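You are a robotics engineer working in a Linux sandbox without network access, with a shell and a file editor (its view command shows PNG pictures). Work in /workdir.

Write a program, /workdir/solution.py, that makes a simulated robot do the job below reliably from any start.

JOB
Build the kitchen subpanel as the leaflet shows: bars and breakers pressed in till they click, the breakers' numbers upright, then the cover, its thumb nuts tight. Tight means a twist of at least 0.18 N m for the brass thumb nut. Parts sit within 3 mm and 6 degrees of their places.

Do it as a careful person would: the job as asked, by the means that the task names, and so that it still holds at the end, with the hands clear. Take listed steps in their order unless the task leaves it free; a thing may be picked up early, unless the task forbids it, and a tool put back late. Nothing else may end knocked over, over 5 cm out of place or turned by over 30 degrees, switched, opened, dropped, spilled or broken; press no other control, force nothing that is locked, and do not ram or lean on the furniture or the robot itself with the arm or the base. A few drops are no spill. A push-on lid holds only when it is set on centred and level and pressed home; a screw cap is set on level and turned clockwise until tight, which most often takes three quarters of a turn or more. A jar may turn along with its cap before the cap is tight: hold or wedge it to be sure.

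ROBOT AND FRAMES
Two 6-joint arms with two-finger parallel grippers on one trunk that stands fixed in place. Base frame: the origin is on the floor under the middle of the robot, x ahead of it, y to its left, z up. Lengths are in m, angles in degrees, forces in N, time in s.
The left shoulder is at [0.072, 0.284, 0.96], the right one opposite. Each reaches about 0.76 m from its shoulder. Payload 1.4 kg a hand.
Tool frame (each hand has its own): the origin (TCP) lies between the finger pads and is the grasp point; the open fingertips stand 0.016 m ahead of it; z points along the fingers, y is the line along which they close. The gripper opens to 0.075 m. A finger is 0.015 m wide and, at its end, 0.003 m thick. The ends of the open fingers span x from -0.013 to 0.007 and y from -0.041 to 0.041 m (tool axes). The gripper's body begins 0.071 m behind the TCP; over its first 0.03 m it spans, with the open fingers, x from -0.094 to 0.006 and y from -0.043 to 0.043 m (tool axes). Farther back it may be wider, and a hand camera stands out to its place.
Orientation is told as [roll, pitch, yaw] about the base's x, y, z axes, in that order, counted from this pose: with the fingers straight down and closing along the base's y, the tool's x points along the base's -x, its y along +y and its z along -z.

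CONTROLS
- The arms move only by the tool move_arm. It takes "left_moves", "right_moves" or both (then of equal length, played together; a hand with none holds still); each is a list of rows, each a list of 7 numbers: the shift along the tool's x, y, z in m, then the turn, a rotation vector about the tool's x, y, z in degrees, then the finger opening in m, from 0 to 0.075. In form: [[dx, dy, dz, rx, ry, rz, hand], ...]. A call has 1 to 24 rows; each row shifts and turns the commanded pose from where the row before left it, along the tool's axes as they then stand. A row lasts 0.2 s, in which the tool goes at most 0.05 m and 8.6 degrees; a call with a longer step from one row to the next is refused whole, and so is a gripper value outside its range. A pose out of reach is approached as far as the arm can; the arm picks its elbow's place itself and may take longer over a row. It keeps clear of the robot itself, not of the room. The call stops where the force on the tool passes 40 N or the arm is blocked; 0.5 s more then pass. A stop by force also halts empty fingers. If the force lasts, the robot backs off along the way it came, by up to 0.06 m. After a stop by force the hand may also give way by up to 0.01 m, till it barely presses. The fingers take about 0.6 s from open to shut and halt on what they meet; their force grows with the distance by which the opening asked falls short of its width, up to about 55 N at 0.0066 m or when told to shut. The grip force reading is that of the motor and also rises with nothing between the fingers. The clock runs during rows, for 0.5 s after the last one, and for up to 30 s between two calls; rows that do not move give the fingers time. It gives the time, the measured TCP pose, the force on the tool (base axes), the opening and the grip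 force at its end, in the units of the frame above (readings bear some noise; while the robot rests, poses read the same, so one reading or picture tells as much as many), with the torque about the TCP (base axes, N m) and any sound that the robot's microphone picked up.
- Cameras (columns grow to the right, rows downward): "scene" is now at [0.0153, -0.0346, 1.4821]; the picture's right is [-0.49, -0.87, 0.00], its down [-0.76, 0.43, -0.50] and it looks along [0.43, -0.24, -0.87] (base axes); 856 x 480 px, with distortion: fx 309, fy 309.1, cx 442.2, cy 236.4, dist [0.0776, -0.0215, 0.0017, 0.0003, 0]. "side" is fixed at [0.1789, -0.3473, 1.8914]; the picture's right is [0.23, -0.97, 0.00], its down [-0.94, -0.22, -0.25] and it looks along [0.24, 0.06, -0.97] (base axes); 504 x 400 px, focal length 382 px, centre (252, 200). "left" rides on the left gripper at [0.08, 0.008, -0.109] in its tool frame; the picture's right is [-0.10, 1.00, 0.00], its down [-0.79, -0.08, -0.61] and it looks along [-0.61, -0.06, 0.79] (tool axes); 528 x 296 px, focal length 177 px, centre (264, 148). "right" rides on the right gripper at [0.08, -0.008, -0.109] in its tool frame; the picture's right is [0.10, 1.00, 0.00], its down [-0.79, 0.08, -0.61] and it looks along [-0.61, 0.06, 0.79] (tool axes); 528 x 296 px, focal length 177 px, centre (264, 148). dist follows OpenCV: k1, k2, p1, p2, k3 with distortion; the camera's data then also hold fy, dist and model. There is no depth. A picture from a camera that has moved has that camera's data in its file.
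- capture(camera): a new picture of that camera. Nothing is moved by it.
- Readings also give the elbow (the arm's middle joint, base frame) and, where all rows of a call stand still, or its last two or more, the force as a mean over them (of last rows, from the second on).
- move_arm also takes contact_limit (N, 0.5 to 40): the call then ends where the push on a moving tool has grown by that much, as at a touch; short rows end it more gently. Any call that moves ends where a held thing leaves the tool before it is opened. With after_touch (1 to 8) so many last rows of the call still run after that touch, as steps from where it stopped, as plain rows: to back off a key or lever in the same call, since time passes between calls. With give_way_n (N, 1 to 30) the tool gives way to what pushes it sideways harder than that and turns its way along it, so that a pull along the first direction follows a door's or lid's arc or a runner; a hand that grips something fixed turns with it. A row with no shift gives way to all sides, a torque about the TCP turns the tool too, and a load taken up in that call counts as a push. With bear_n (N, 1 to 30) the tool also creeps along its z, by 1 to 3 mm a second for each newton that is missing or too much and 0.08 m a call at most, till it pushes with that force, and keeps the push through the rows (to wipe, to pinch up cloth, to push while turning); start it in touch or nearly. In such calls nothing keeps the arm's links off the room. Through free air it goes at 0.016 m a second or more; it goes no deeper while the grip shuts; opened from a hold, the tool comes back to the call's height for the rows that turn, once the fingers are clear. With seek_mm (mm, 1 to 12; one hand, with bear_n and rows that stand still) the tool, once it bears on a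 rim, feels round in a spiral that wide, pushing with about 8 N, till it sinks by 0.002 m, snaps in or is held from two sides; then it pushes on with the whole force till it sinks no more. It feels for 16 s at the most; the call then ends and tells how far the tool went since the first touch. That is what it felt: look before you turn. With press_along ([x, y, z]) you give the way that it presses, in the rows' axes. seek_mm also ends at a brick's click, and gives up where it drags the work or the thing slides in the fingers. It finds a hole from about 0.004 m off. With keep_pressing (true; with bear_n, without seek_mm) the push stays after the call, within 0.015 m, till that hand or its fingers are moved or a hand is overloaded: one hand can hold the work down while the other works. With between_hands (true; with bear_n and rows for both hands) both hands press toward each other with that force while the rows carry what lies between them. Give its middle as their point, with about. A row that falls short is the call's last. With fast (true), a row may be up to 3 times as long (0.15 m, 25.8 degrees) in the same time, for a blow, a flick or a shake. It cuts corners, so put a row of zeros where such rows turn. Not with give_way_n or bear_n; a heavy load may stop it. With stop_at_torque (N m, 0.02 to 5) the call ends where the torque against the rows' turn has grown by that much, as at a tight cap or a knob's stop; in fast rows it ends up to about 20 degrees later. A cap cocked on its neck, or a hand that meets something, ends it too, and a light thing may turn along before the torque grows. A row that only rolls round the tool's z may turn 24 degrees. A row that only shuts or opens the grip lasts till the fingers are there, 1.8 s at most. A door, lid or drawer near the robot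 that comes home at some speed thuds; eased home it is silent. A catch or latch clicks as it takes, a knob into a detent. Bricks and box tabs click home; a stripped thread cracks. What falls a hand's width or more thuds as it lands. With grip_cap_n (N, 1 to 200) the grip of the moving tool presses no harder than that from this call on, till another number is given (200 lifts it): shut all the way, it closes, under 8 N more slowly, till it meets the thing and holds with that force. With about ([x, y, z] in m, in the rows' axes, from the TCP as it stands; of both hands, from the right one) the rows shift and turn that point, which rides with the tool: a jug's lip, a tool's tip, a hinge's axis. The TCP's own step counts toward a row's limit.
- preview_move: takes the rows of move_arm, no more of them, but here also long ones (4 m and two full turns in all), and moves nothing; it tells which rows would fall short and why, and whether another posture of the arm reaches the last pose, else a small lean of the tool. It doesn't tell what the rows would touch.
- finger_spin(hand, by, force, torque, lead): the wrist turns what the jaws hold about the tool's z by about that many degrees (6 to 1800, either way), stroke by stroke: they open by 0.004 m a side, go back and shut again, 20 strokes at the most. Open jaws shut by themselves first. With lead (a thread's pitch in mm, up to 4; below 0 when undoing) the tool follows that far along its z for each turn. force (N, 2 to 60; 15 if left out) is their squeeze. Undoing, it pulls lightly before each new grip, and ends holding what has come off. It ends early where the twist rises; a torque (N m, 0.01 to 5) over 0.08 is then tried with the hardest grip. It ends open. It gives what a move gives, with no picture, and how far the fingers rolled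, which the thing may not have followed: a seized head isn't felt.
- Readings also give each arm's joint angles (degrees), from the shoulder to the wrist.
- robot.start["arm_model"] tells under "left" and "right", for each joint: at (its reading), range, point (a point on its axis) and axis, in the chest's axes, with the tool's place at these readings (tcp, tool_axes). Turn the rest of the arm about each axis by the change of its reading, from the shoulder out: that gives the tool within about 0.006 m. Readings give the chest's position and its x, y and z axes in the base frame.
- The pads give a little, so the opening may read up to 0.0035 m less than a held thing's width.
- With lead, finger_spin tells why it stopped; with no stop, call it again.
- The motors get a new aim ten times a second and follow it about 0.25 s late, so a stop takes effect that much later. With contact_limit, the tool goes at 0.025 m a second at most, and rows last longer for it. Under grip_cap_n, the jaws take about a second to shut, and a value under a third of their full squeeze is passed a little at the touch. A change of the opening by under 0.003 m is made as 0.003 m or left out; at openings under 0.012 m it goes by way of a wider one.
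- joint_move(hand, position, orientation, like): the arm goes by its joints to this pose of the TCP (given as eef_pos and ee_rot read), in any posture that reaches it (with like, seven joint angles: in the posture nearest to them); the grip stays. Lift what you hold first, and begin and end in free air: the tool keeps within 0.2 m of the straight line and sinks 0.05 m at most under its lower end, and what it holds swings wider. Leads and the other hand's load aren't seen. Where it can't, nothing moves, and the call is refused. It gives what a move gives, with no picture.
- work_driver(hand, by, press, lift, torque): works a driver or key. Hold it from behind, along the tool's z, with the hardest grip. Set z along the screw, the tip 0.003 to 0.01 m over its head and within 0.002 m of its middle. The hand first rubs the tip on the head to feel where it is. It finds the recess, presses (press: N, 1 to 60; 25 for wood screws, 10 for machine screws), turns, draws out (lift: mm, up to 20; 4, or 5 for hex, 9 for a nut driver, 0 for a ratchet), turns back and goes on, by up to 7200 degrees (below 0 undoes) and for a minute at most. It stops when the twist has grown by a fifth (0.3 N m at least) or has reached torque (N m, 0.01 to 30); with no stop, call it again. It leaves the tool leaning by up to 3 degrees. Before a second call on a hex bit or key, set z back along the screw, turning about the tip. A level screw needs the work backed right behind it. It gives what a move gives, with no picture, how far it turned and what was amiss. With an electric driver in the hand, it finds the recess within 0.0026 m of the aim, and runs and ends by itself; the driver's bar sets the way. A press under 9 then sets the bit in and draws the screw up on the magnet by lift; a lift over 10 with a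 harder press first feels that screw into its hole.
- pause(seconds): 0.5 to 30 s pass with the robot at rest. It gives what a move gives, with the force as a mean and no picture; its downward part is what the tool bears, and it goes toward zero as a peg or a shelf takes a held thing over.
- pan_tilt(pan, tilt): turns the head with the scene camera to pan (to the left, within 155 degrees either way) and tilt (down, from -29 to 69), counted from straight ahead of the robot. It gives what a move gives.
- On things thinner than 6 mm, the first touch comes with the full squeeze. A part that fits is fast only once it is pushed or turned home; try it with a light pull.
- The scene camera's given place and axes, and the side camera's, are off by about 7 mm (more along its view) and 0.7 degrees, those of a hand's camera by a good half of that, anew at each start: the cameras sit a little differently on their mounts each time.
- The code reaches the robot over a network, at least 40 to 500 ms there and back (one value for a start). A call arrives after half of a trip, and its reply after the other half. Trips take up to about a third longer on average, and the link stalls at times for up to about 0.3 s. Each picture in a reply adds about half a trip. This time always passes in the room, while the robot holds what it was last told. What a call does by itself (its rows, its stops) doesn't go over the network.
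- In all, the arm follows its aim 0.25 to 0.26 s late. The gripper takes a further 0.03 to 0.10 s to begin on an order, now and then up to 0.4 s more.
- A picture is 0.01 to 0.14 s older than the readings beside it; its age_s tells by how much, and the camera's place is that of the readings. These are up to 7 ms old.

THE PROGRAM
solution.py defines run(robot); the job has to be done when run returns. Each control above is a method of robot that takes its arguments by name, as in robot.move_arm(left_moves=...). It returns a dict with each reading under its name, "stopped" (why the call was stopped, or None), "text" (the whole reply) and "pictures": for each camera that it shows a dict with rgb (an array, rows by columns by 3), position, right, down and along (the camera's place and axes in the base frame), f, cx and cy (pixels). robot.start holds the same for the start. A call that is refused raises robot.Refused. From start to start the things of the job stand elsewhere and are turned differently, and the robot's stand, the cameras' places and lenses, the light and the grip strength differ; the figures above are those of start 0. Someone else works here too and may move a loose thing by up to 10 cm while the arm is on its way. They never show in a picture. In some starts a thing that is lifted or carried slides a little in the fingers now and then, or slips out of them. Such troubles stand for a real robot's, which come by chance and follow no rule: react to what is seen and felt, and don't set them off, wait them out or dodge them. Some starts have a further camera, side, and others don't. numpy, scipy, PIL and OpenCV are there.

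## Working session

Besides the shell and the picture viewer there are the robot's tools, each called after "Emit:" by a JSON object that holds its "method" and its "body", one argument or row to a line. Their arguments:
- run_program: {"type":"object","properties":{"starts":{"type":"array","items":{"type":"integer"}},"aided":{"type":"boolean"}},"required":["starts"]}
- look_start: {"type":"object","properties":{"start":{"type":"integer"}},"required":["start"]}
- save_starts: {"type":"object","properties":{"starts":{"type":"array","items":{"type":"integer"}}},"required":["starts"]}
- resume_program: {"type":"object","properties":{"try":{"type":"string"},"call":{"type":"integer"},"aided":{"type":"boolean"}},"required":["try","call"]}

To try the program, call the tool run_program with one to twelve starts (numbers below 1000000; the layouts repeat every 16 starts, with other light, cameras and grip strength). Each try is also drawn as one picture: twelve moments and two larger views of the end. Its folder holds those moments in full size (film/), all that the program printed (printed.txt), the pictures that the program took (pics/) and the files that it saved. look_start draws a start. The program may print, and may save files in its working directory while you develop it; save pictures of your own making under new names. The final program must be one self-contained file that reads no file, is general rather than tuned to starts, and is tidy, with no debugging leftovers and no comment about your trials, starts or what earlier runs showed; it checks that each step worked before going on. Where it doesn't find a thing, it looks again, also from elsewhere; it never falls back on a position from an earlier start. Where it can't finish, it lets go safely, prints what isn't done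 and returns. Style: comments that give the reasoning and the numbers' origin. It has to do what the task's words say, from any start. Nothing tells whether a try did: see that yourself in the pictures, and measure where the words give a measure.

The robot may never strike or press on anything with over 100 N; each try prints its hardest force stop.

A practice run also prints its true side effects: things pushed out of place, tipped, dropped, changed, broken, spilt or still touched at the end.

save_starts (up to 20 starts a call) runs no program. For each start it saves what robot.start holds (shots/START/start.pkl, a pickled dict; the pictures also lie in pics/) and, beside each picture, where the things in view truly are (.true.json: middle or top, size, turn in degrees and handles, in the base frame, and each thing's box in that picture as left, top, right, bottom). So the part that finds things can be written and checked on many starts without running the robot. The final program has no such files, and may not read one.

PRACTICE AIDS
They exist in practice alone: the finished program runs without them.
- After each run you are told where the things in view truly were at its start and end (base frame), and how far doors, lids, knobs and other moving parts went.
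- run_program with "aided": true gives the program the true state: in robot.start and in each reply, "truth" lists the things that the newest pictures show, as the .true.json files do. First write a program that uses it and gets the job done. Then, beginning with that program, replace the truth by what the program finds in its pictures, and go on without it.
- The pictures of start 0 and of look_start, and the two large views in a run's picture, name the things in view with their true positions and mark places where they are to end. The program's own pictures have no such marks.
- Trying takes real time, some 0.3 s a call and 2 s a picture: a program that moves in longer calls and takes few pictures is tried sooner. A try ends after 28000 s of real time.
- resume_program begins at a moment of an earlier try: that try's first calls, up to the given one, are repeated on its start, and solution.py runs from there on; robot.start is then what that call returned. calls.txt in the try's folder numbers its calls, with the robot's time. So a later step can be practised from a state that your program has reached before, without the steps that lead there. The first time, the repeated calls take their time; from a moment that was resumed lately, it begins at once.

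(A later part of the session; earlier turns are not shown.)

```bash
cd /workdir; cat src/plan.py
```

```text
from search import *


def lookout(T):
    """Where the tool waits before it goes to the grasp T: its camera high enough to see the thing's foot from 30 degrees up."""
    height = np.clip(BENCH + 0.095 - T[..., 2, 3] - T[..., 2, :3] @ (EYE - (0, 0, 0.03)), 0.025, 0.085)
    return pose(np.multiply.outer(height, (0, 0, 1))) @ back(T, 0.03)


def squint(tools, solids):
    """A cost for a poor view while a part is fitted: from under 45 degrees up, errors along the line of sight hardly show."""
    rise = np.arcsin(tools[:, 2, :3] @ (EYE - PAD) / np.linalg.norm(EYE - PAD))
    return (np.maximum(rad(45) - rise, 0) / rad(12)) ** 2 + 12 * blind(up(tools, 0.01), up(tools, 0.01), solids[1:])


def blind(views, tools, solids):
    """Whether something stands between the camera, with the tool at each of the views, and the pads' place at the tool poses."""
    sight = np.linspace(apply(views, EYE[None])[:, 0], apply(tools, PAD[None])[:, 0], 24, axis=1)[:, 1:-2]
    return clearance(sight, np.full(sight.shape[1], 0.003), solids, 0.001) < 0


def crowding(gap):
    """A cost for little room: none from 5 mm on, and no go under 1 mm, the arm's usual error."""
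    return np.where(gap > 0.001, 3 * np.maximum(1 - gap / 0.005, 0) ** 2, np.inf)


def room_at(kind, poses, solids):
    """The gap between the solids and a part at each of these poses, all of one way to rest."""
    points = kind.footprint(kind.rest(poses[0]))
    return clearance(apply(poses, points), np.zeros(len(points)), solids[1:])


def stops_for(cell, thing, without=(), avoid=()):
    """Poses on the bench in which a thing may be put down, well apart and near enough to an arm, and a toll for each.

    avoid: points, each with the distance to keep from it."""
    kind, solids = thing.kind, cell.solids(thing, *without)
    grid = lattice((BENCH_FRONT + 0.05, -0.56, 0.012), (0.1, 0.44, 0.012), 0.012)[::2]
    P = apply(cell.box, grid)
    hulls = [([(np.min([b[0] for b in blocks], 0), np.max([b[1] for b in blocks], 0))], T) for blocks, T in solids[1:]]
    room = clearance(P[:, None], np.zeros(1), hulls, 0.2) - np.sort(kind.size)[1] / 2
    reach = np.min([np.linalg.norm(P[:, :2] - base[:2], axis=1) for base in BASE.values()], 0)
    score = np.where((room > 0.004) & (reach < 0.56), np.minimum(room, 0.07) - 0.02 * np.abs(grid[:, 1]), -np.inf)
    for point, radius in avoid:
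        score[np.linalg.norm(P - point, axis=1) < radius] = -np.inf
    spots = foremost(pose(P * (1, 1, 0) + (0, 0, BENCH)), score, 18, 0.06).reshape(-1, 1, 4, 4)
    stops = [(spots @ pose(R=rot(2, rad(np.arange(0, 360, 30)))) @ T).reshape(-1, 4, 4) for T in kind.rests]
    gaps = np.concatenate([room_at(kind, poses, solids) if len(poses) else [] for poses in stops])
    tolls = 0.6 * (1 - gaps / 0.03) + np.repeat(kind.fees, len(stops[0]))
    return np.concatenate(stops)[gaps > 0.007], tolls[gaps > 0.007]


def tightness(arms, tools, widths, solids):
    """For each arm, the cost of the little room that it has at these grasps and on its way from them."""
    openings = np.minimum(widths + 0.008, 0.075)
    gap = np.minimum(hand_gap(tools, openings, solids[1:]), hand_gap(lookout(tools), openings, solids) - 0.004)
    gap = np.minimum(gap, hand_gap(tools, openings, solids[:1]) + 0.002)
    return [crowding(np.minimum(gap, clearance(link_balls(arm, arm.solve(tools)[0]), np.full(5, 0.04), solids)))
            + 0.2 * strain(*arm.solve(lookout(tools))) + 3 * blind(lookout(tools), tools, solids[1:]) for arm in arms]


def plan(cell, thing, goals, fees, entry=None, without=()):
    """The cheapest way to bring a thing to one of the goal poses, with stops on the bench to take it anew.

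    Returns the cost and the steps, each (arm, grasp number, pose to take it at, pose to leave it at)."""
    kind, solids = thing.kind, cell.solids(thing, *without)
    stops, tolls = stops_for(cell, thing, without)
    starts = thing.T @ kind.turns
    poses, first, last = np.concatenate([starts, stops, goals]), len(starts), len(starts) + len(stops)
    usable = kind.clear[kind.rest(poses)]
    usable[:first] = True
    if entry is not None:
        usable[last:] = kind.final
    cost, (p, g) = np.full((2,) + usable.shape, np.inf, np.float32), np.nonzero(usable)
    for a, arm in enumerate(cell.arms):
        tools = poses[p] @ kind.tools[g]
        cost[a, p, g] = strain(*arm.solve(tools)) + (kind.risks + thing.mishaps)[g] / 2 + 0.3 * (1 + tools[:, 2, 2])
        if entry is not None:
            fit = p >= last
            cost[a, p[fit], g[fit]] += strain(*arm.solve(entry @ tools[fit]), 0.5) / 2

    def check(p):
        """Adds what takes long to work out, and so is worked out only for poses that a plan wants."""
        g = np.nonzero(np.isfinite(cost[:, p]).any(0))[0]
        if len(g):
            tools = poses[p] @ kind.tools[g]
            cost[:, p, g] += tightness(cell.arms, tools, kind.widths[g], solids)
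            if entry is not None and p >= last:
                cost[:, p, g] += squint(tools, solids)

    checked = set()
    while True:
        # What it costs from each pose on, by going back from the goals; each pick costs 1.5.
        togo = [np.r_[np.full(last, np.inf), fees].astype(np.float32)]
        for _ in range(4):
            held = (cost + togo[-1][:, None]).min(1, keepdims=True)
            togo.append(np.r_[((cost + held).min((0, 2)) + 1.5)[:last] + np.r_[np.zeros(first), tolls], fees].astype(np.float32))
        p, steps = togo[-1][:first].argmin(), []
        total, wanted = togo[-1][p], {p}
        if not np.isfinite(total):
            return total, None
        while p < last:
            ahead = cost + togo[-2 - len(steps)][:, None]
            a, g = np.unravel_index((cost[:, p] + ahead.min(1)).argmin(), cost[:, p].shape)
            order = np.argsort(ahead[a, :, g])[:6]
            steps.append((cell.arms[a], g, poses[p], poses[order[0]]))
            p = order[0]
            wanted |= {p} if p in checked else set(order)
        if wanted <= checked:
            return total, steps
        for p in (wanted | set(range(first)) | set(range(last, len(poses))[:24])) - checked:
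            check(p)
            checked.add(p)


def drag_hand(cell, points, solids):
    """The cost, the arm, the poses of its shut gripper and the point of that which best follow these points on top of a thing."""
    yaws, leans, rolls = rad(np.mgrid[-45:46:15, 0:71:7, -110:111:22].reshape(3, -1))
    options = []
    for arm in cell.arms:
        R = rot(2, np.arctan2(*(points.mean(0) - BASE[arm.hand])[1::-1]) + yaws) @ rot(1, -leans) @ rot(2, rolls) @ DOWN
        low = FINGERS[((R @ FINGERS[:, :3].T)[:, 2] - FINGERS[:, 3]).argmin(1)]
        tips = low[:, :3] - low[:, 3:4] * R[:, 2]
        tools = pose(points[:, None] - (R @ tips[..., None])[..., 0], R)
        cost = strain(*arm.solve(tools)).max(0) + strain(*arm.solve(lookout(tools[0]))) / 4 + leans / 2 + 200 * np.maximum(0.014 - tips[:, 2], 0)
        for some in np.array_split(np.argsort(cost)[:min(np.isfinite(cost).sum(), 240)], 6):
            if len(some):
                costs = cost[some] + crowding(hand_gap(up(tools[:, some], 0.005).reshape(-1, 4, 4), 0.0, solids).reshape(-1, len(some)).min(0))
                k = some[costs.argmin()]
                options.append((costs.min(), arm, tools[:, k], tips[k]))
                if costs.min() <= cost[some[-1]]:
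                    break
    return min(options, key=lambda option: option[0], default=(np.inf,))


def pulls(kind, T, solids):
    """What straight pulls with a fingertip on top can do to a part that rests at T: (pose after, start, end) for each.

    The part follows the finger like a trailer. How fast it swings round was measured on a breaker."""
    rest = kind.rests[kind.rest(T)]
    half, middle = np.abs(rest[:3, :3]) @ kind.size / 2, apply(rest, kind.middle)
    flat, starts = np.array([(0, 0, 0), (1, 0, 0), (-1, 0, 0), (0, 1, 0), (0, -1, 0)]) * 0.0055, []
    lo, hi = np.sort(apply(rest, [b[:2] for b in kind.blocks]), 1).transpose(1, 0, 2)
    for spot in (middle + half * 0.7 * np.mgrid[-1:2, -1:2, 0:1].reshape(3, -1).T) * (1, 1, 0):
        tops = [(hi[:, 2] * ((lo <= p) & (p <= hi))[:, :2].all(1)).max() for p in spot + flat]
        if np.ptp(tops) < 0.001 < tops[0]:
            starts.append(apply(T @ inv(rest), spot + (0, 0, tops[0])))
    angles = rad(np.arange(0, 360, 30))
    steps = np.tile(0.015 * np.c_[np.cos(angles), np.sin(angles), 0 * angles], (len(starts), 1))
    starts = np.repeat(np.reshape(starts, (-1, 3)), len(angles), 0)
    poses, ends, found = np.tile(T, (len(starts), 1, 1)), starts, []
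    least = min(room_at(kind, T[None], solids)[0] - 0.0005, 0.005)
    for k in range(12):
        if len(poses):
            lever = (ends - apply(poses, kind.centre[None])[:, 0]) * (1, 1, 0)
            turn = np.cross(lever, steps)[:, 2] / (1.2 * half[:2] @ half[:2] + (lever ** 2).sum(1))
            poses, ends = pose(ends + steps, rot(2, turn)) @ pose(-ends) @ poses, ends + steps
            free = (room_at(kind, poses, solids) > least) & (apply(inv(solids[0][1]), ends)[:, 0] > BENCH_FRONT + 0.05)
            poses, starts, ends, steps = poses[free], starts[free], ends[free], steps[free]
            # A pull of one step would be lost in the arm's give.
            found += zip(poses, starts, ends) if k else []
    return found


def effort(cell, thing, T, solids):
    """The cost of the easiest grasp on a thing that rests at T."""
    kind = thing.kind
    g = kind.clear[kind.rest(T)]
    tools = (T @ kind.turns[::len(kind.turns) // 8 + 1, None] @ kind.tools[g]).reshape(-1, 4, 4)
    widths, risks = (np.resize(v[g], len(tools)) for v in (kind.widths, kind.risks + thing.mishaps))
    costs = np.array([strain(*arm.solve(tools)) + risks for arm in cell.arms])
    some = np.nonzero(costs.min(0) < 4)[0]
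    return (costs[:, some] + tightness(cell.arms, tools[some], widths[some], solids)).min() if len(some) else np.inf


def plan_pull(cell, thing, without=()):
    """The cost of up to three pulls that bring a thing to where it is easy to take, and the first of them."""
    kind, solids, rng = thing.kind, cell.solids(thing, *without), np.random.default_rng(int(cell.arm.reply["t"]))

    def hand_cost(T, start, end):
        return drag_hand(cell, np.linspace(start, end, 3), solids)[0]

    parents, seen = [(0.0, thing.T, None)], set()
    for _ in range(3):
        children = []
        for cost, T, first in parents:
            children += [(cost + 1 + 6 * np.linalg.norm(pull[2] - pull[1]), first or pull, pull) for pull in pulls(kind, T, solids)]
        fresh, best = [], (np.inf, None)
        for cost, first, pull in sorted(children, key=lambda child: child[0]):
            key = tuple((pull[0][:2] / (0.4, 0.4, 0.4, 0.02)).round().ravel())
            if key not in seen and cost < best[0] - 0.5 and len(fresh) < 500:
                seen.add(key), fresh.append((cost, first, pull))
                # The swing is uncertain by some ten degrees.
                middle = apply(pull[0], kind.middle)
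                for turn in (0, -0.2, 0.2):
                    if cost < best[0]:
                        cost += effort(cell, thing, pose(middle, rot(2, turn)) @ pose(-middle) @ pull[0], solids) / 2
                if cost < best[0]:
                    best = min(best, (cost + hand_cost(*pull) / 2, first), key=lambda option: option[0])
        if best[1] is not None:
            return best
        parents = [(cost + hand_cost(*pull) / 2, pull[0], first) for cost, first, pull in (fresh[k] for k in rng.permutation(len(fresh))[:16])]
        parents = [parent for parent in parents if np.isfinite(parent[0])]
    return np.inf, None


def seat(x, y, z):
    return pose(np.array([x, y, z]) / 1000)


def blade(k):
    return seat(0, (4.5 - k) * PITCH, TRAY_FLOOR)


# The leaflet's steps 2 to 8: each part and its seat in the box's frame. Blades count from the left.
LEAFLET = ([("ground bar", seat(*POCKETS[0][:2], POCKET_FLOOR))] + [("neutral bar", seat(x, y, POCKET_FLOOR)) for x, y, _ in POCKETS[1:]]
           + [("green breaker", blade(3.5))] + [("red breaker", blade(k)) for k in (0, 5, 6)]
           + [("blue breaker", blade(k)) for k in (1, 7, 9)] + [("white breaker", blade(k)) for k in (2, 8)]
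           + [("cover", seat(0, 0, RIM))] + [("thumb nut", seat(x, y, RIM + 2)) for x, y in STUDS])


# A nut drops down its stud till it is six turns of 1 mm from the cover.
THREAD, TURNS = 0.0056, 6


def neighbours(cell, S, width):
    """The sides (1 left, -1 right) on which a breaker of this width has a fitted one next to its seat."""
    offsets = [(inv(S) @ t.T)[1, 3] for t in cell.things if t.home and "breaker" in t.name]
    return [np.sign(y) for y in offsets if abs(y) < width / 2 + 0.03]


def rolled(S, side, depth, roll, gap=0.0):
    """A breaker rolled towards one side: its low edge so deep under that neighbour's top, its face so far from it."""
    edge = pose((0, side * 0.0123, 0))
    return S @ pose((0, side * (0.0008 - gap - depth * np.tan(rad(roll))), NOSE / 1000 - depth)) @ edge @ pose(R=rot(0, -side * rad(roll))) @ inv(edge)


def goals_for(cell, name, S):
    """The poses in which a part may be let go over its seat S, a fee for each, and the move back to where it comes from."""
    kind = KINDS[name]
    if "bar" in name:
        # Beyond the upright hand's reach a bar goes in tilted on its near edge; under 31 degrees it falls onto its foot.
        tilts, edge = np.arange(0, 25, 4), pose((-0.007, 0, 0))
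        poses = S @ pose(np.outer(tilts > 0, (-0.001, 0, 0))) @ edge @ pose(R=rot(1, -rad(tilts))) @ inv(edge)
        return (poses[:, None] @ kind.turns).reshape(-1, 4, 4), np.repeat((tilts / 12) ** 2, 2), pose((0, 0, 0.012))
    if "breaker" in name:
        sides, goal = neighbours(cell, S, kind.size[1]), up(S, 0.014)
        return goal[None], np.zeros(1), (rolled(S, sides[0], -0.012, 7) if len(sides) == 2 else up(S, 0.05)) @ inv(goal)
    return up(S, 0.002 if name == "cover" else THREAD) @ kind.turns, np.zeros(len(kind.turns)), pose((0, 0, 0.025))
```

```bash
cd /workdir; cat src/arm.py src/room.py
```

```text
from parts import *

# Joint 1 has this much slack between motor and link.
SLACK = rad([0.15, 0, 0, 0, 0, 0])
# The joints' stiffness (N m a radian), from pressing on the bench, and how far each may jump when it breaks loose.
STIFFNESS, JUMP = np.array([85, 80, 80, 11.5, 11.5, 11]), rad([0.08, 0.3, 0.3, 0.1, 0.1, 0.1])
SUBSETS = np.indices((2,) * 6).reshape(6, -1).T.astype(bool)


def friction(q):
    """How far friction holds each joint behind its command. That of joints 2 and 4 grows with the weight they bear."""
    fore, hand = q[1] + q[2], q[1] + q[2] + q[3]
    load = 0.98 * np.sin(q[1]) + 0.54 * np.cos(fore) + 0.13 * np.sin(fore) - 0.19 * np.sin(hand)
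    return rad([0.16, 0.12 + 0.5 * abs(load), 0.38, 0.17 + 0.3 * abs(np.sin(hand)), 0.35, 0.3])


class Setback(Exception):
    """A step did not go as meant; what is held has to be put down, and the bench looked at anew."""


class Stopped(Setback):
    """The robot ended a move early."""


class Arm:
    """One arm: turns its readings into true poses, and true poses into rows of move_arm."""

    def __init__(self, robot, hand):
        self.robot, self.hand, self.mount = robot, hand, mount(hand)
        # Unknown and learnt from pictures: six joint offsets and the shift of the arm's base.
        self.bias, self.doubt = np.zeros(9), np.diag(np.r_[rad([2.0] * 6), [0.015] * 3] ** 2)
        self.fix, self.play, self.clicks = np.eye(4), np.zeros(6), 0
        self.load = 0.0  # the opening at which the fingers hold something
        self.wound = np.zeros(6)  # what the command has been moved on by without the tool following
        self.read = self.aim = reading(robot.start, hand)
        self.take(robot.start)
        self.opening = min(self.width, 0.075)

    def take(self, reply):
        read = reading(reply, self.hand)
        self.play = np.clip(self.play + read - self.read, -SLACK, SLACK)
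        self.read, self.reply, self.width = read, reply, reply[self.hand + "_gripper_width"]
        self.force = np.array(reply.get(self.hand + "_mean force", reply[self.hand + "_ft_force"]))

    def joints(self):
        return self.read - self.play + self.bias[:6]

    def place(self, joints):
        return self.fix @ pose(self.bias[6:]) @ forward(self.hand, joints)

    def tool(self):
        return self.place(self.joints())

    def solve(self, T):
        return inverse(self.hand, inv(self.fix @ pose(self.bias[6:])) @ T)

    def picture(self):
        cam = Camera(self.robot, self.hand)
        cam.T = self.tool() @ self.mount
        hide_gripper(cam, self.mount, self.width)
        return cam

    def learn(self, eye, spread):
        """Kalman update of the bias from a camera pose that a picture of the box gave."""
        def expected(bias):
            return pose(bias[6:]) @ forward(self.hand, self.read - self.play + bias[:6]) @ self.mount

        def gap(A, B):
            return np.r_[(inv(A) @ B)[:3, 3], logm(A[:3, :3].T @ B[:3, :3])]

        T = expected(self.bias)
        J = np.array([gap(T, expected(self.bias + 1e-5 * e)) / 1e-5 for e in np.eye(9)]).T
        # What constant offsets don't explain: about 1 mm and 0.2 degrees.
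        S = J @ self.doubt @ J.T + spread + np.diag(np.r_[[0.001] * 3, rad([0.2] * 3)] ** 2)
        K = self.doubt @ J.T @ np.linalg.inv(S)
        self.bias, self.doubt = self.bias + K @ gap(T, eye), self.doubt - K @ S @ K.T

    def believe(self, eye):
        """Takes a camera pose seen in a picture as the truth for the moves close by."""
        self.fix = eye @ inv(self.tool() @ self.mount) @ self.fix

    def rows(self, joints, shift, turn):
        """How many rows of this shift (m) and turn (degrees) each step between the joint angles takes."""
        T = forward(self.hand, joints)
        D = inv(T[:-1]) @ T[1:]
        return np.maximum(np.linalg.norm(D[:, :3, 3], axis=1) / shift, np.linalg.norm(logm(D[:, :3, :3]), axis=1) / rad(turn))

    def follow(self, joints, speed=0.2, touch=False, bend=0.0, turning=37, **options):
        """Runs through true joint angles at this speed (m/s) and turning (degrees/s) at most.

        With touch, the way may end against something."""
        way = np.array([self.joints()] + list(joints))
        fine = np.concatenate([way[:1]] + [np.linspace(a, b, 25)[1:] for a, b in zip(way, way[1:])])
        rows = np.r_[0, np.cumsum(self.rows(fine, 0.2 * speed, 0.2 * turning) + 1e-9)]
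        marks = np.linspace(0, rows[-1], int(rows[-1]) + 2)
        way = np.stack([np.interp(marks, rows, column) for column in fine.T], 1)
        # Each moving joint is led by its friction and slack; one that is to stay keeps its command, if that is in bounds.
        lead, aims, band = np.zeros(6), [self.aim], friction(self.read)
        for k in range(1, len(way)):
            step = way[min(k + 1, len(way) - 1)] - way[k - 1]
            lead = np.where(np.abs(step) > rad(0.06), np.sign(step), lead)
            stay = self.read + np.clip(self.aim - self.read, -band, band) + way[k] - way[0]
            aims.append(bend + np.where(lead == 0, stay, way[k] - self.bias[:6] + lead * (friction(way[k]) + SLACK)))
        self.drive(aims, lead, touch, **options)
        self.wound = np.zeros(6)

    def drive(self, aims, lead, touch=False, **options):
        """Runs the aims, and then works out where the command stands: it drifts by about 0.3 mm per root of mm moved."""
        before = self.read
        self.command(aims, **options)
        band, moved = friction(self.read), self.read - before
        # In free air each joint is inside its friction band, and one that has moved as it was led is near the edge.
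        lag = np.clip(aims[-1] - self.read, -band, band)
        lag += 0.6 * (moved * lead > rad(0.12)) * (lead * band - lag)
        self.aim = aims[-1] if touch else self.read + lag
        self.wound = self.wound + aims[-1] - self.aim

    def command(self, aims, shift=0.048, **options):
        """Sends joint aims as rows, split to stay within this shift and within what move_arm takes (0.05 m, 8.6 degrees)."""
        pieces = self.rows(np.array(aims), shift, 8.3).astype(int) + 1
        T = forward(self.hand, np.concatenate([aims[:1]] + [np.linspace(a, b, n + 1)[1:] for a, b, n in zip(aims, aims[1:], pieces)]))
        self.send([[*D[:3, 3], *np.degrees(logm(D[:3, :3])), self.opening] for D in inv(T[:-1]) @ T[1:]], **options)

    def send(self, moves, **options):
        for k in range(0, len(moves), 24):
            self.take(self.robot.move_arm(**{self.hand + "_moves": np.array(moves[k:k + 24], float).tolist()}, **options))
            self.clicks += "snap" in str(self.reply.get("heard"))
            stop = self.reply["stopped"] or next((key for key in self.reply if "out of reach" in key), None)
            if stop:
                self.aim = self.read
                raise Stopped(stop)
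            if self.width < self.load - 0.004:
                raise Setback("the fingers lost their hold")

    def line(self, *poses, speed=0.1, touch=False, bend=0.0):
        """Moves the tool along straight lines through true poses."""
        steps, start = [], self.tool()
        for T in poses:
            shift, turn = T[:3, 3] - start[:3, 3], logm(start[:3, :3].T @ T[:3, :3])
            n = int(max(np.linalg.norm(shift) / 0.01, np.linalg.norm(turn) / rad(4))) + 1
            steps += [pose(start[:3, 3] + shift * k / n, start[:3, :3] @ expm(turn * k / n)) for k in range(1, n + 1)]
            start = T
        self.follow(self.solve(np.array(steps))[0], speed, touch, bend)

    def nudge(self, J, want):
        """One short move by want, to which the joints add J per radian. Returns what it was expected to bring.

        Turning a joint round takes its command through the friction band, and that way adds drift. So of all subsets
        of the joints the one with the least expected miss moves."""
        band, shifts, best = friction(self.read), jacobian(self.hand, self.read)[:3], (np.inf,)
        for subset in SUBSETS[1:]:
            A = J * subset
            step = np.linalg.solve(A.T @ A + 1e-4 * np.eye(6), A.T @ want)
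            lead = np.sign(step) * subset
            extra = subset * (lead * (band + SLACK) - self.play - self.aim + self.read)
            cost = ((J @ step - want) ** 2).sum() + 2e-4 * min(np.linalg.norm(shifts @ (step + extra)), 0.02)
            cost += ((0.2 * J * extra) ** 2 + (A * JUMP) ** 2).sum()
            if cost < best[0]:
                best = cost, step, extra, lead
        self.drive(np.linspace(self.aim, self.aim + best[1] + best[2], 3), best[3])
        return J @ best[1]

    def settle(self, T, within, about, height=0.25, turn=0.04, tries=4):
        """Short moves till a point of the tool is where it would be at T. Returns the miss that is left.

        Joint 2 has by far the most friction, so a miss along its arc counts only by the factor height, a turn by turn."""
        J, weights = jacobian(self.hand, self.joints(), about), np.diag([1, 1, height, turn, turn, turn])
        weights[:2, 2] = -J[:2, 1] / J[2, 1]
        if tries and np.linalg.norm(weights @ offset(self.tool(), T, about)) > 0.008:
            self.line(T)
        miss = weights @ offset(self.tool(), T, about)
        for _ in range(tries):
            if np.linalg.norm(miss) < within:
                break
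            before, expected = miss, self.nudge(weights @ J, miss)
            miss = weights @ offset(self.tool(), T, about)
            if (before - miss) @ expected > 0.35 * expected @ expected:
                self.wound = np.zeros(6)
            elif (np.abs(self.wound) > 2 * friction(self.read) + rad(0.3)).any():
                # More than friction holds the arm back: it touches something.
                self.aim = self.aim + self.wound
                self.relax()
                break
        return np.linalg.norm(miss)

    def over(self, T, height, about):
        """The pose from which joint 2 alone lowers a point of the tool by this height to where it is at T."""
        joints = self.solve(T)[0]
        joints[1] += height / jacobian(self.hand, joints, about)[2, 1]
        return self.place(joints)

    def bend(self, force, about):
        """How far the command has to lie beyond the joints for a point of the tool to bear with this force."""
        return np.asarray(force, float) @ jacobian(self.hand, self.joints(), about)[:3] / STIFFNESS

    def lower(self, T, about):
        """Sinks by joint 2 alone till a point of the tool is as low as at T, or bears on something. Returns the readings due.

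        It isn't known how much of its friction band the command has yet to cross, so no step is longer than the way left."""
        lever, band, arm_moves = jacobian(self.hand, self.joints(), about)[2, 1], friction(self.read)[1], False
        for _ in range(5):
            left, aim = offset(self.tool(), T, about)[2] / lever, self.aim.copy()
            if left < rad(0.1):
                break
            aim[1] += left
            self.command([self.aim, aim, aim], 0.006)
            share = 1 - offset(self.tool(), T, about)[2] / lever / left
            stuck, arm_moves = arm_moves and share < 0.4, arm_moves or share * left > rad(0.15)
            if arm_moves:
                aim[1] = self.read[1] + band if share > 0.6 else max(aim[1], self.read[1] + band)
            self.aim = aim
            if stuck or aim[1] > self.read[1] + 3 * band:
                break
        return self.read + np.eye(6)[1] * offset(self.tool(), T, about)[2] / lever

    def push(self, forces, about, joints, speed=0.05):
        """Sets the command off from these joint readings so that a point of the tool bears with each of the forces in turn."""
        aims = list(joints + self.bend(np.atleast_2d(forces), about) + friction(joints) * np.eye(6)[1])
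        self.command([self.aim] + aims + aims[-1:] * 2, 0.2 * speed)
        self.aim = aims[-1]

    def relax(self):
        """Takes the command back to where the tool is, so that it doesn't spring when it comes free."""
        band = friction(self.read) / 2
        self.drive([self.aim, self.read + np.clip(self.aim - self.read, -band, band)], np.zeros(6), True)
        self.wound = np.zeros(6)

    def grip(self, opening, **options):
        self.opening, self.load = float(np.clip(opening, 0, 0.075)), 0.0
        self.send([[0] * 6 + [self.opening]], **options)
from arm import *

BENCH = 0.73
# What stands round the box on the bench, as keep-out volumes in the box's frame: the shelf with its leaflets and posts,
# the bottle, the tap, the cartons.
FURNISHINGS = [block("bench", (200, 450), 950, (88, 450)), block("bench", (200, 250), (-265, -220), (0, 90)),
               block("bench", (200, 250), (355, 400), (0, 90)), block("bench", (-80, -40), (-520, -480), (0, 74)),
               block("bench", (-100, 20), (-700, -580), (0, 20)), block("bench", (-70, 160), (-670, -610), (0, 175)),
               block("bench", (-170, 85), (465, 530), (0, 28))]
BENCH_FRONT = -0.245
# The robot's own platform and mast, in the base frame.
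TRUNK = [block("bench", (-200, 165), 430, (0, 950)), block("bench", (-100, 50), 50, (950, 1600))]
BOX_SOLID = frame("steel", 100, 150, (0, RIM), 3) + [block("steel", 80, 135, (0, 27.5))] + [
    b for x, y in STUDS for b in (block("steel", (x - 15, x + 15), (y - 15, y + 15), (RIM - 2, RIM)), disc("tin", x, y, 3, (RIM, STUD_TIP)))]


def gripper_balls():
    """Balls that fill the shut gripper: x, y, z, radius (tool frame), and the share of the opening by which each moves."""
    balls = []
    for z in np.array([14.6, 11, 7, 1, -7, -16, -27, -40, -53]) / 1000:
        x1, thick = (np.interp(-z, -FINGER[:, 0], FINGER[:, k]) for k in (2, 3))
        # What a finger touches things with is its convex hull, whose back edge runs straight from tip to root.
        x0, r = np.interp(-z, (-0.016, 0.052), (-0.006, -0.092)), thick / 2
        for side in (-1, 1):
            xs = np.linspace(x0 + 1.4 * r, x1 - r, int((x1 - x0 - thick) / max(0.009, 1.7 * r)) + 2)
            balls += [(x, side * r, z, r, side / 2) for x in xs]
            balls += [(x0 + 0.004, side * y, z, 0.0025, side / 2) for y in (0.0025, thick - 0.0025) if r > 0.004]
    # The body, its motor, the wrist and the camera on its stick, each with 3 mm to spare: they are placed less exactly.
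    balls += [(x, y, -0.086, 0.019, 0) for x in (-0.079, -0.056, -0.032, -0.009) for y in (-0.028, 0, 0.028)]
    balls += [(x, y, z, 0.007, 0) for x in (-0.091, 0.003) for y in (-0.041, 0.041) for z in (-0.074, -0.098)]
    balls += [(-CRANK, 0, -0.125, 0.04, 0), (-CRANK, 0, -HAND, 0.043, 0), (0.08, 0, -0.112, 0.025, 0),
              (0.048, 0, -0.12, 0.018, 0), (0.015, 0, -0.12, 0.018, 0)]
    return np.array(balls)


GRIPPER = gripper_balls()


def hand_balls(opening):
    """The gripper's balls (x, y, z, radius) at this opening, or at each of several."""
    return GRIPPER[:, :4] + np.multiply.outer(opening, GRIPPER[:, 4:] * (0, 1, 0, 0))


def hand_gap(T, opening, solids):
    """The least gap between the gripper and the solids, for each of the tool poses."""
    return clearance(apply(T, hand_balls(opening)[..., :3]), GRIPPER[:, 3], solids)


def up(T, height):
    return pose((0, 0, height)) @ T


def back(T, distance):
    return T @ pose((0, 0, -distance))


def lattice(low, high, step):
    """Points that fill a block, its faces included, at most a step apart."""
    return np.stack(np.meshgrid(*[np.linspace(a, b, int((b - a) / step) + 2) for a, b in zip(low, high)]), -1).reshape(-1, 3)


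def clearance(P, radii, solids, most=0.03):
    """Per row of P (rows, balls, 3): the least gap between its balls and the solids, given as (blocks, pose)."""
    flat, r = P.reshape(-1, 3).astype(np.float32), np.tile(radii.astype(np.float32), len(P))
    gap = np.full(len(flat), most, np.float32)
    x, y, z = (np.ascontiguousarray(flat[:, k]) for k in range(3))
    sole, wide = z - r - most, radii.max() + most
    for blocks, T in solids:
        lo, hi = np.array([b[0] for b in blocks]), np.array([b[1] for b in blocks])
        mid, half = apply(T, (lo.min(0) + hi.max(0)) / 2), np.abs(T[:3, :3]) @ (hi.max(0) - lo.min(0)) / 2
        near = np.nonzero((sole < mid[2] + half[2]) & (np.abs(y - np.float32(mid[1])) < half[1] + wide))[0]
        near = near[np.abs(x[near] - mid[0]) < half[0] + r[near] + most]
        if len(near):
            Q = apply(inv(T), flat[near]).T.astype(np.float32)
            least = gap[near] + r[near]
            for a, b in zip(lo.astype(np.float32), hi.astype(np.float32)):
                d = np.maximum(a[:, None] - Q, Q - b[:, None])
                least = np.minimum(least, np.sqrt((np.maximum(d, 0) ** 2).sum(0)) + np.minimum(d.max(0), 0))
            gap[near] = least - r[near]
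    return gap.reshape(P.shape[:2]).min(1)


def link_balls(arm, joints):
    """Centres of balls of 0.04 m round the forearm and the wrist's first link."""
    frames = chain(arm.hand, joints)
    elbow, knuckle, wrist = (frames[k][..., :3, 3] + arm.bias[6:] for k in (2, 3, 4))
    return np.stack([elbow, (elbow + knuckle) / 2, (elbow + 3 * knuckle) / 4, knuckle, (knuckle + wrist) / 2], -2)


def strain(joints, spare, care=1.0):
    """A cost for postures near a joint's end or at full stretch; infinite where the arm can't work with that much care."""
    margin = np.minimum(joints - LOW, HIGH - joints).min(-1)
    cost = np.maximum(1 - margin / rad(15), 0) ** 2 + 2 * np.maximum(1 - spare / 0.045, 0) ** 2 + 8 * np.maximum(1 - spare / 0.016, 0) ** 2
    return np.where((margin > care * rad(4)) & (spare > care * 0.005) & (np.abs(joints[..., 0]) < rad(80)), cost, np.inf)


def route(arm, goal, solids, balls):
    """Joint waypoints to the goal that keep the balls (tool frame) and the links clear, or None."""
    def survey_way(way):
        """Along joint angles: the gaps, and how far the balls have gone."""
        P = apply(arm.place(way), balls[:, :3])
        gap = np.minimum(clearance(P, balls[:, 3], solids), clearance(link_balls(arm, way), np.full(5, 0.04), solids))
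        return gap, np.r_[0, np.cumsum(np.linalg.norm(np.diff(P, axis=0), axis=2).max(1))]

    def toll(gap, wanted, least):
        """25 mm of room are wanted, since the arm trails its command; near its ends a way may be as tight as they are."""
        return 200 * np.maximum(np.minimum(wanted, 0.025) - gap, 0) + 2000 * np.maximum(min(least, 0.008) - 0.001 - gap, 0)

    def exits(q):
        """Straight ways out from a posture, each with its least cost: up, towards the arm's base, and back along the fingers."""
        T, inward, lengths = arm.place(q), -np.array([np.cos(q[0]), np.sin(q[0]), 0]), np.arange(0, 0.26, 0.0125)
        found = [(0.0, 0.0, [q])]
        for way in (np.array([0, 0, 1]), inward + (0, 0, 1), inward + (0, 0, 0.2), -T[:3, 2]):
            poses = pose(np.outer(lengths, way / np.linalg.norm(way))) @ T
            # The way is drawn in where it is beyond the reach, and the hand tilts where the wrist ends.
            for _ in range(3):
                poses = pose(np.outer(np.maximum(np.minimum(0.02, lengths / 4) - arm.solve(poses)[1], 0), inward)) @ poses
            joints = np.clip(arm.solve(poses)[0], np.minimum(LOW + rad(4), q), np.maximum(HIGH - rad(4), q))
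            gap, gone = survey_way(joints)
            tolls = np.maximum.accumulate(toll(gap, gap[0] + 0.2 * gone, gap[0]))
            found += [(5 * gone[k] + tolls[k], 5 * gone[k], list(joints[:k + 1:2])) for k in (2, 4, 6, 10, 14, 20)]
        return found

    outs, ins, best = exits(arm.joints()), exits(goal), (np.inf, None)
    pairs = [(max(a[0] + b[1], a[1] + b[0]), a[1] + b[1], a[2] + b[2][::-1]) for a in outs for b in ins]
    for least, length, marks in sorted(pairs, key=lambda pair: pair[0])[:200]:
        if least >= best[0] - 0.1:
            break
        gap, gone = survey_way(np.concatenate([np.linspace(p, q, int(np.abs(q - p).max() / 0.03) + 2) for p, q in zip(marks, marks[1:])]))
        cost = length + toll(gap, np.minimum(gap[0] + 0.2 * gone, gap[-1] + 0.2 * (gone[-1] - gone)), min(gap[0], gap[-1])).max()
        if cost < best[0] and gap.min() > min(gap[0], gap[-1], 0) - 0.003:
            best = cost, marks[1:]
    return best[1]
```

```bash
cd /workdir; cat src/search.py
```

```text
from cell import *

BENCH_TOP = [block("bench", (1000 * BENCH_FRONT, 215), (-660, 600), (-1, 0))]
# The cartons are masked with 15 mm to spare: a yellow one's edge would pass for brass.
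CLUTTER = FURNISHINGS + [(FURNISHINGS[-1][0] - 0.015, FURNISHINGS[-1][1] + 0.015)]
FAR = 9.0


def head_picture(cell, pan):
    for arm in cell.arms:
        cell.park(arm)
    cell.robot.pan_tilt(pan=float(pan), tilt=52)
    cam = Camera(cell.robot, "scene")
    for arm in cell.arms:
        joints = chain(arm.hand, arm.joints())
        links = np.concatenate([np.linspace(a[:3, 3], b[:3, 3], 5) for a, b in zip(joints, joints[1:])])
        cover_up(cam.hidden, cam, [([block("body", 60, 60, 60)], pose(p)) for p in links])
    return cam


def find_box(cell):
    """Finds the box by its copper and its edges. Its pose as the head camera gives it anchors all that follows."""
    look, rng = Look(BOX, "copper"), np.random.default_rng(0)
    for pan in (-5, -30, 20, -15, 10):
        cam = head_picture(cell, pan)
        P = cam.on_plane(np.stack(np.meshgrid(np.arange(cam.w), np.arange(cam.h)), -1), BENCH)
        cam.free = FAR * (1 - cam.hidden) * (np.abs(P[..., 0] - 0.58) < 0.33) * (np.abs(P[..., 1]) < 0.75)
        # Wherever the robot stands, the strip 0.4 to 0.64 m ahead of it is mostly bare bench.
        weigh_colours(cam, bench_colour(cam.image[(np.abs(P[..., 0] - 0.52) < 0.12) & (np.abs(P[..., 1]) < 0.9)]))
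        seeds = look.seeds([cam], [np.eye(4)], 12000, rng)
        seeds = seeds[seeds[:, 0, 0] > 0.85]
        if len(seeds):
            rough = look.climb([cam], seeds, rng)[0][0]
            root = diagonal(np.zeros((6, 0)), np.diag([0.008, 0.008, 0.004, 0.003, 0.003, 0.04]))
            fit = max((Fit(cam, [(BOX, pose(shift) @ rough)], [0], [0], root, BENCH)
                       for shift in ((0, 0, 0), (0, 0.012, 0), (0, -0.012, 0), (-0.008, 0, 0))), key=lambda f: f.share[0])
            if fit.share[0] > 0.45:
                T = fit.things[0][1]
                cell.box = pose((*T[:2, 3], BENCH), rot(2, logm(T[:3, :3])[2]))
                cam.T = cell.box @ inv(T) @ cam.T
                return cam
    return None


def head_view(cell, turn):
    """A picture from the head, turned by so many degrees from the box, with the camera's pose corrected by the box."""
    cam = head_picture(cell, np.degrees(np.arctan2(cell.box[1, 3], cell.box[0, 3])) + turn)
    shapes, things = cell.scene()
    Fit(cam, shapes, [k for k, t in enumerate(things) if t is None or t.home], [], loose(0.005, 0.5), BENCH)
    return cam


def hand_view(cell, arm, target, eye):
    """A picture from a hand; target and eye are in the box's frame."""
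    joints = cell.viewpoint(arm, apply(cell.box, target), apply(cell.box, eye))
    if joints is None:
        return []
    cell.travel(arm, joints)
    cam = arm.picture()
    cell.locate(arm, cam)
    return [cam]


def claim(cell, cam, *without):
    """Frees those pixels of a picture for the search that show bench top, or parts other than those known."""
    first = cam.bench is None
    if first:
        cam.bench = cover_up(np.zeros_like(cam.hidden), cam, [(BENCH_TOP, cell.box)]) * (1 - cam.hidden)
        cam.bench *= 1 - cover_up(np.zeros_like(cam.hidden), cam, [(CLUTTER + [block("steel", 103, 153, (0, RIM))], cell.box)])
    known = [([(lo - 0.002, hi + 0.002) for lo, hi, *_ in t.kind.blocks], t.T) for t in cell.things if t.T is not None and t not in without and t is not cell.held]
    cam.free, cam.explained = FAR * cam.bench * (1 - cover_up(np.zeros_like(cam.hidden), cam, known)), np.zeros_like(cam.hidden)
    if first:
        # A picture with little bench in it goes by the last one of its camera that had enough.
        if np.count_nonzero(cam.free) > 6000:
            cell.bench_colours[cam.name] = bench_colour(cam.image[cam.free > 0])
        weigh_colours(cam, cell.bench_colours.get(cam.name, COLOURS[0, 0]))


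def explain(cam, shapes, v, u):
    """For these pixels: the depth of the scene of known things, and the odds of the paint that it has there."""
    depth, paint, up, _ = cast(cam.T[:3, 3], cam.rays(np.c_[u, v]), shapes, BENCH)
    # Bench in deep shade looks like a side of it.
    return depth, np.maximum(cam.odds[v, u, 2 * paint + (up < 0.5)], np.where(paint == 0, cam.odds[v, u, 1], -100)) / 100


def claim_all(cell, cam, thing):
    """Frees for the search also what lies in or on the box and the known things."""
    claim(cell, cam, thing)
    shapes = [s for s, t in zip(*cell.scene()) if t is not thing]
    empty = np.zeros_like(cam.hidden)
    mask = cover_up(empty.copy(), cam, [(BENCH_TOP, cell.box)]) * (1 - cover_up(empty, cam, [(CLUTTER, cell.box)])) * (1 - cam.hidden)
    for v, u in np.array_split(np.array(np.nonzero(mask)), 24, 1):
        depth, odds = explain(cam, shapes, v, u)
        cam.free[v, u], cam.explained[v, u] = depth + 0.002, np.maximum(odds, 0)
    # The known things' outlines are uncertain by a pixel.
    cam.explained = cv2.dilate(cam.explained, np.ones((2, 2)))


def detect(cell, cams, thing, near=None, within=0.15, askew=False):
    """The best-supported poses for a thing, the best first: resting on the bench, or with askew tilted and up to 8 cm higher."""
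    look, rests, rng = look_of(thing.name), thing.kind.rests, np.random.default_rng(0)
    for cam in cams:
        (claim_all if askew else claim)(cell, cam, thing)
    if askew:
        tilts = Rotation.from_rotvec(rng.normal(size=(3000, 3)) * rng.uniform(0, 0.5, (3000, 1))).as_matrix()
        rests = pose(rng.uniform(0, 0.08, (3000, 1)) * (0, 0, 1), tilts) @ rng.choice(rests, 3000)
    seeds = look.seeds(cams, rests, 15000 if askew else 3000, rng)
    if near is not None:
        seeds = seeds[np.linalg.norm(apply(seeds, look.middle[None])[:, 0] - near, axis=1) < within]
    # No thing stands inside another: its core, 8 mm in from each face, has to be clear of them all.
    core = look.middle + np.maximum(thing.kind.size / 2 - 0.008, 0) * (np.indices((3, 3, 3)).reshape(3, -1).T - 1)
    seeds = seeds[clearance(apply(seeds, core), np.zeros(len(core)), cell.solids(thing)[1:]) > -0.008 * askew]
    if near is None:
        for name, middle in cell.phantoms:
            seeds = seeds[(name != thing.name) | (np.linalg.norm(apply(seeds, look.middle[None])[:, 0] - middle, axis=1) > 0.025)]
    if not len(seeds):
        return []
    poses, scores, agreements = look.climb(cams, seeds, rng)
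    for keep in (24, 6) if askew else ():
        seeds = np.concatenate([poses, seeds])
        poses, scores, agreements = look.climb(cams, seeds, rng, keep, (0, 0, 0))
    return list(poses[(agreements > (0.1 if askew else 0.2)) & (scores > 0.6 * scores[0])])


def weigh_poses(cell, arm, cam, thing, poses):
    """Draws the scene pixel by pixel with the thing at each pose.

    Returns per pose: by how much it beats the scene without the thing, per pixel of it, and the number of those pixels."""
    mask = cover_up(np.zeros_like(cam.hidden), cam, [([(thing.shape.low, thing.shape.high)], T) for T in poses]) * (1 - cam.hidden)
    step = int(mask.sum() / 4000) + 1
    v, u = np.argwhere(mask)[::step].T
    behind, without = explain(cam, [s for s, t in zip(*cell.scene(cam, arm)) if t is not thing], v, u)
    rows = []
    for T in poses:
        dist, paint, up, which = cast(cam.T[:3, 3], cam.rays(np.c_[u, v]), [(thing.shape, T)], BENCH)
        front = (which == 0) & (dist < behind)
        rows.append((step * (cam.odds[v, u, 2 * paint + (up < 0.5)] / 100 - without)[front].sum(), step * front.sum()))
    return np.array(rows, float).T


def judge(cell, arm, cam, thing, poses, shift=0.004, turn=4):
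    """Fits a thing's edges to a picture from each of the poses.

    Returns the fitted poses, their merits, and whether the picture bears each out by both colours and edges."""
    old, found, shares = thing.T, [], np.zeros(len(poses))
    for k, thing.T in enumerate(poses):
        shares[k] = cell.refit(arm, cam, thing, shift, turn, 0 if thing.resting else turn + 1).share.max()
        found.append(thing.T)
    thing.T = old
    gains, areas = weigh_poses(cell, arm, cam, thing, found)
    cell.last_judge = gains / (areas + 1), areas, shares  #dev
    return np.array(found), gains / (areas.max() + 1) + shares, (areas > 150) & (shares > 0.3) & (gains / (areas + 1) + 2 * shares > 1.1)


def lookalikes(thing, poses, cam):
    """The poses and those that colours hardly tell from them: a breaker with its ends swapped, a lying bar rolled over."""
    kind, eye, found = thing.kind, cam.T[:3, 3], list(poses)
    for T in poses:
        if "breaker" in thing.name:
            found.append(T @ pose(R=rot(2, np.pi)))
        elif "bar" in thing.name and kind.resting(T) and kind.rest(T) < 3:
            # Each shows its upper face at the same place in the picture.
            ray = apply(T, kind.middle) * (1, 1, 2) - (0, 0, BENCH) - eye
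            for rest in kind.rests[:3]:
                top = eye + ray * (BENCH + 2 * apply(rest, kind.middle)[2] - eye[2]) / ray[2]
                found.append(pose((*top[:2], BENCH), rot(2, np.arctan2(-T[0, 1], T[1, 1]))) @ rest)
    found, distinct = np.array(found), []
    middles = apply(found, kind.middle[None])[:, 0]
    for k, T in enumerate(found):
        if not (kind.alike(found[distinct], T) & (np.linalg.norm(middles[distinct] - middles[k], axis=1) < 0.004)).any():
            distinct.append(k)
    return found[distinct]


def decide(thing, poses, merits):
    """The number of the best pose. One view may not show which way a thing lies, so what earlier ones showed counts too."""
    merits = merits + (0 if thing.T is None else thing.lead * thing.kind.alike(poses, thing.T))
    best = merits.argmax()
    thing.lead = min(merits[best] - merits[~thing.kind.alike(poses, poses[best])].max(initial=-9), 0.1 if thing.T is None else 0.25)
    return best


def examine(cell, arm, cam, thing, reach=0.02):
    """Sets a thing's pose by a close picture, seeking it within this reach. Returns whether it is there."""
    claim(cell, cam, thing)
    poses = lookalikes(thing, [thing.T] + detect(cell, [cam], thing, thing.middle, reach)[:4], cam)
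    poses, merits, borne = judge(cell, arm, cam, thing, poses)
    k = decide(thing, poses, merits)
    note("examine", thing.name, *[fmt(v, 2) for v in cell.last_judge[::2]], fmt(cell.last_judge[1][k], 0), k, borne[k], fmt(six(inv(thing.T) @ poses[k]), 0), "lead %.2f" % thing.lead)  #dev
    show(cell, cam, [poses[k]], thing)  #dev
    thing.T = poses[k] if borne[k] else thing.T
    return borne[k]


def confirm(cell, cams, thing, poses):
    """The best of the poses at the first place where one of the three pictures that show most of it bears that out; or None."""
    while poses:
        middles = apply(np.array(poses), thing.kind.middle[None])[:, 0]
        near = np.linalg.norm(middles - middles[0], axis=1) < 0.03
        shown = np.array([look_of(thing.name).score([cam], poses[0][None])[1][0] for cam in cams])
        rivals = lookalikes(thing, np.array(poses)[near], cams[shown.argmax()])
        verdicts = [judge(cell, None, cams[k], thing, rivals) for k in np.argsort(-shown)[:3] if shown[k]]
        best = decide(thing, rivals, sum((merits for _, merits, _ in verdicts), np.zeros(len(rivals))))
        for found, _, borne in verdicts:
            if borne[best]:
                return found[best]
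        poses = list(np.array(poses)[~near])
    return None


def refit_held(cell, arm, cam):
    """Finds the held thing's pose in the fingers. Returns the share of its edges that were found.

    Between flat pads it stays within a millimetre or two of where it was gripped, unless its weight has drawn it down."""
    thing, rng, tool = cell.held, np.random.default_rng(0), cam.T @ inv(arm.mount)
    shapes, things = cell.scene(cam, arm)
    k, gripped = things.index(thing), tool @ inv(cell.anchor)
    claim(cell, cam)
    cam.free = FAR * (1 - cam.hidden)
    downs = np.linspace(cell.down, -tool[2, :3], 9) * (1, 0, 1)
    downs /= np.linalg.norm(downs, axis=1, keepdims=True)
    shifts = (rot(1, rng.normal(size=1500) * 0.1) @ rng.choice(downs, 1500)[..., None])[..., 0] * rng.uniform(0.005, 0.035, (1500, 1))
    slides = tool @ pose(PAD + shifts, rot(1, rng.normal(size=1500) * 0.05)) @ pose(-PAD) @ inv(cell.anchor)
    # A bar's screws repeat every 10 mm, so it may have been gripped that far from where it seemed to be.
    firm = [gripped @ pose((0, y, 0)) for y in (0, 0.01, -0.01)[:3 if "bar" in thing.name and abs(cell.anchor[1, 1]) < 0.5 else 1]]
    starts = firm + [tool @ inv(cell.grasp)] * cell.slid + list(foremost(slides, look_of(thing.name).score([cam], slides)[0], 3, 0.006))
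    poses, shares, doubts = [], [], []
    for n, T in enumerate(starts):
        grasp, shapes[k] = inv(T) @ tool, (thing.shape, T)
        # Blur makes a thing look nearer or farther, so along the line of sight a picture hardly outweighs the pose at the grip.
        ray = (cam.T[:3, 3] - apply(T, thing.kind.middle)) @ T[:3, :3]
        slide = 0.0016 * (np.eye(3) - 0.5 * np.outer(ray, ray) / (ray @ ray)) if n < len(firm) else 0.003 * np.eye(3)
        turn = grasp[:3, :3] * rad([0.7, 3, 0.7])
        root = np.block([[slide @ grasp[:3, :3] * (1, 0.25, 1), np.cross(apply(grasp, PAD), turn.T).T], [np.zeros((3, 3)), turn]])
        fit = Fit(cam, shapes, [k], [k], diagonal(np.zeros((6, 0)), root), BENCH)
        moved = inv(tool) @ fit.things[k][1] @ cell.anchor
        shift = (apply(moved, PAD) - PAD) * (1, 0, 1)
        along = (downs @ shift).max()
        doubt = 2 * logm(moved[:3, :3])[1] ** 2
        if n < len(firm):
            doubt += 0.08 * bool(n) + 0.02 * (np.linalg.solve(root, fit.x[6:])[:3] ** 2).sum()
        else:
            doubt += 0.15 if along > 0.003 and np.sqrt(shift @ shift - along ** 2 + 1e-12) < 0.002 + 0.2 * along else np.inf
        poses.append(fit.things[k][1]), shares.append(fit.share[k]), doubts.append(doubt)
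    gains, areas = weigh_poses(cell, arm, cam, thing, poses)
    best = (gains / (areas.max() + 1) + shares - doubts).argmax()
    cell.last_held = (gains / (areas.max() + 1), np.array(shares), np.array(doubts), [inv(tool) @ T for T in poses], best)  #dev
    cell.grasp, cell.slid = inv(poses[best]) @ tool, int(best >= len(firm))
    if not cell.slid:
        cell.anchor = inv(firm[best]) @ tool
    return shares[best]


def survey_views(cell):
    """Pictures of the whole bench, in sets, each from other places than the one before."""
    left, right = cell.arms
    for shift in (0, 0.06, -0.05):
        cams = [head_view(cell, -18 + 250 * shift)]
        for arm, spots in ((left, ((0.14, 0.05), (-0.17, 0))), (right, ((0.14, -0.1), (0.08, -0.33), (-0.12, -0.42), (-0.16, -0.2)))):
            for x, y in spots:
                cams += hand_view(cell, arm, (x, y + shift, 0), (x - 0.03, y + 2 * shift, 0.26))
        yield cams


def find_missing(cell, cams, guess=False):
    """Looks in the pictures for each thing whose pose isn't known. One that has strayed may also lie askew or in the box.

    With guess, the likeliest pose will do where the pictures bear none out."""
    for thing in cell.things:
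        if thing.T is None:
            poses = detect(cell, cams, thing)[:4]
            T = confirm(cell, cams, thing, poses)
            if T is None and thing.strayed:
                askew = detect(cell, cams, thing, askew=True)[:4]
                T, poses = confirm(cell, cams, thing, askew), poses + askew
            if thing.strayed or T is None: note("find", thing.name, T is not None, len(poses), fmt(six(inv(cell.box) @ (poses[0] if T is None else T)), 0) if poses else "")  #dev
            thing.T = poses[0] if T is None and guess and poses else T
            for cam in cams[-1:] if thing.strayed and thing.T is not None else (): show(cell, cam, [thing.T], thing)  #dev
    return all(thing.T is not None for thing in cell.things)


def survey(cell, cams=()):
    """Looks over the bench till all things are found."""
    cams = list(cams)
    for k, more in enumerate(survey_views(cell)):
        cams = cams[-12:] + more
        if find_missing(cell, cams, k > 0):
            break


def look_again(cell, arm, thing, centre):
    """Finds a thing that is not where it was: first from above that place, then over the whole bench."""
    thing.T, thing.strayed, cams, (x, y, _) = None, True, [], apply(inv(cell.box), centre)
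    for dx, dy in ((-0.03, 0), (-0.08, 0.1), (-0.08, -0.1)):
        cams += hand_view(cell, arm, (x, y, 0), (x + dx, y + dy, 0.27))
    find_missing(cell, cams)
    if thing.T is None:
        survey(cell, cams)
```

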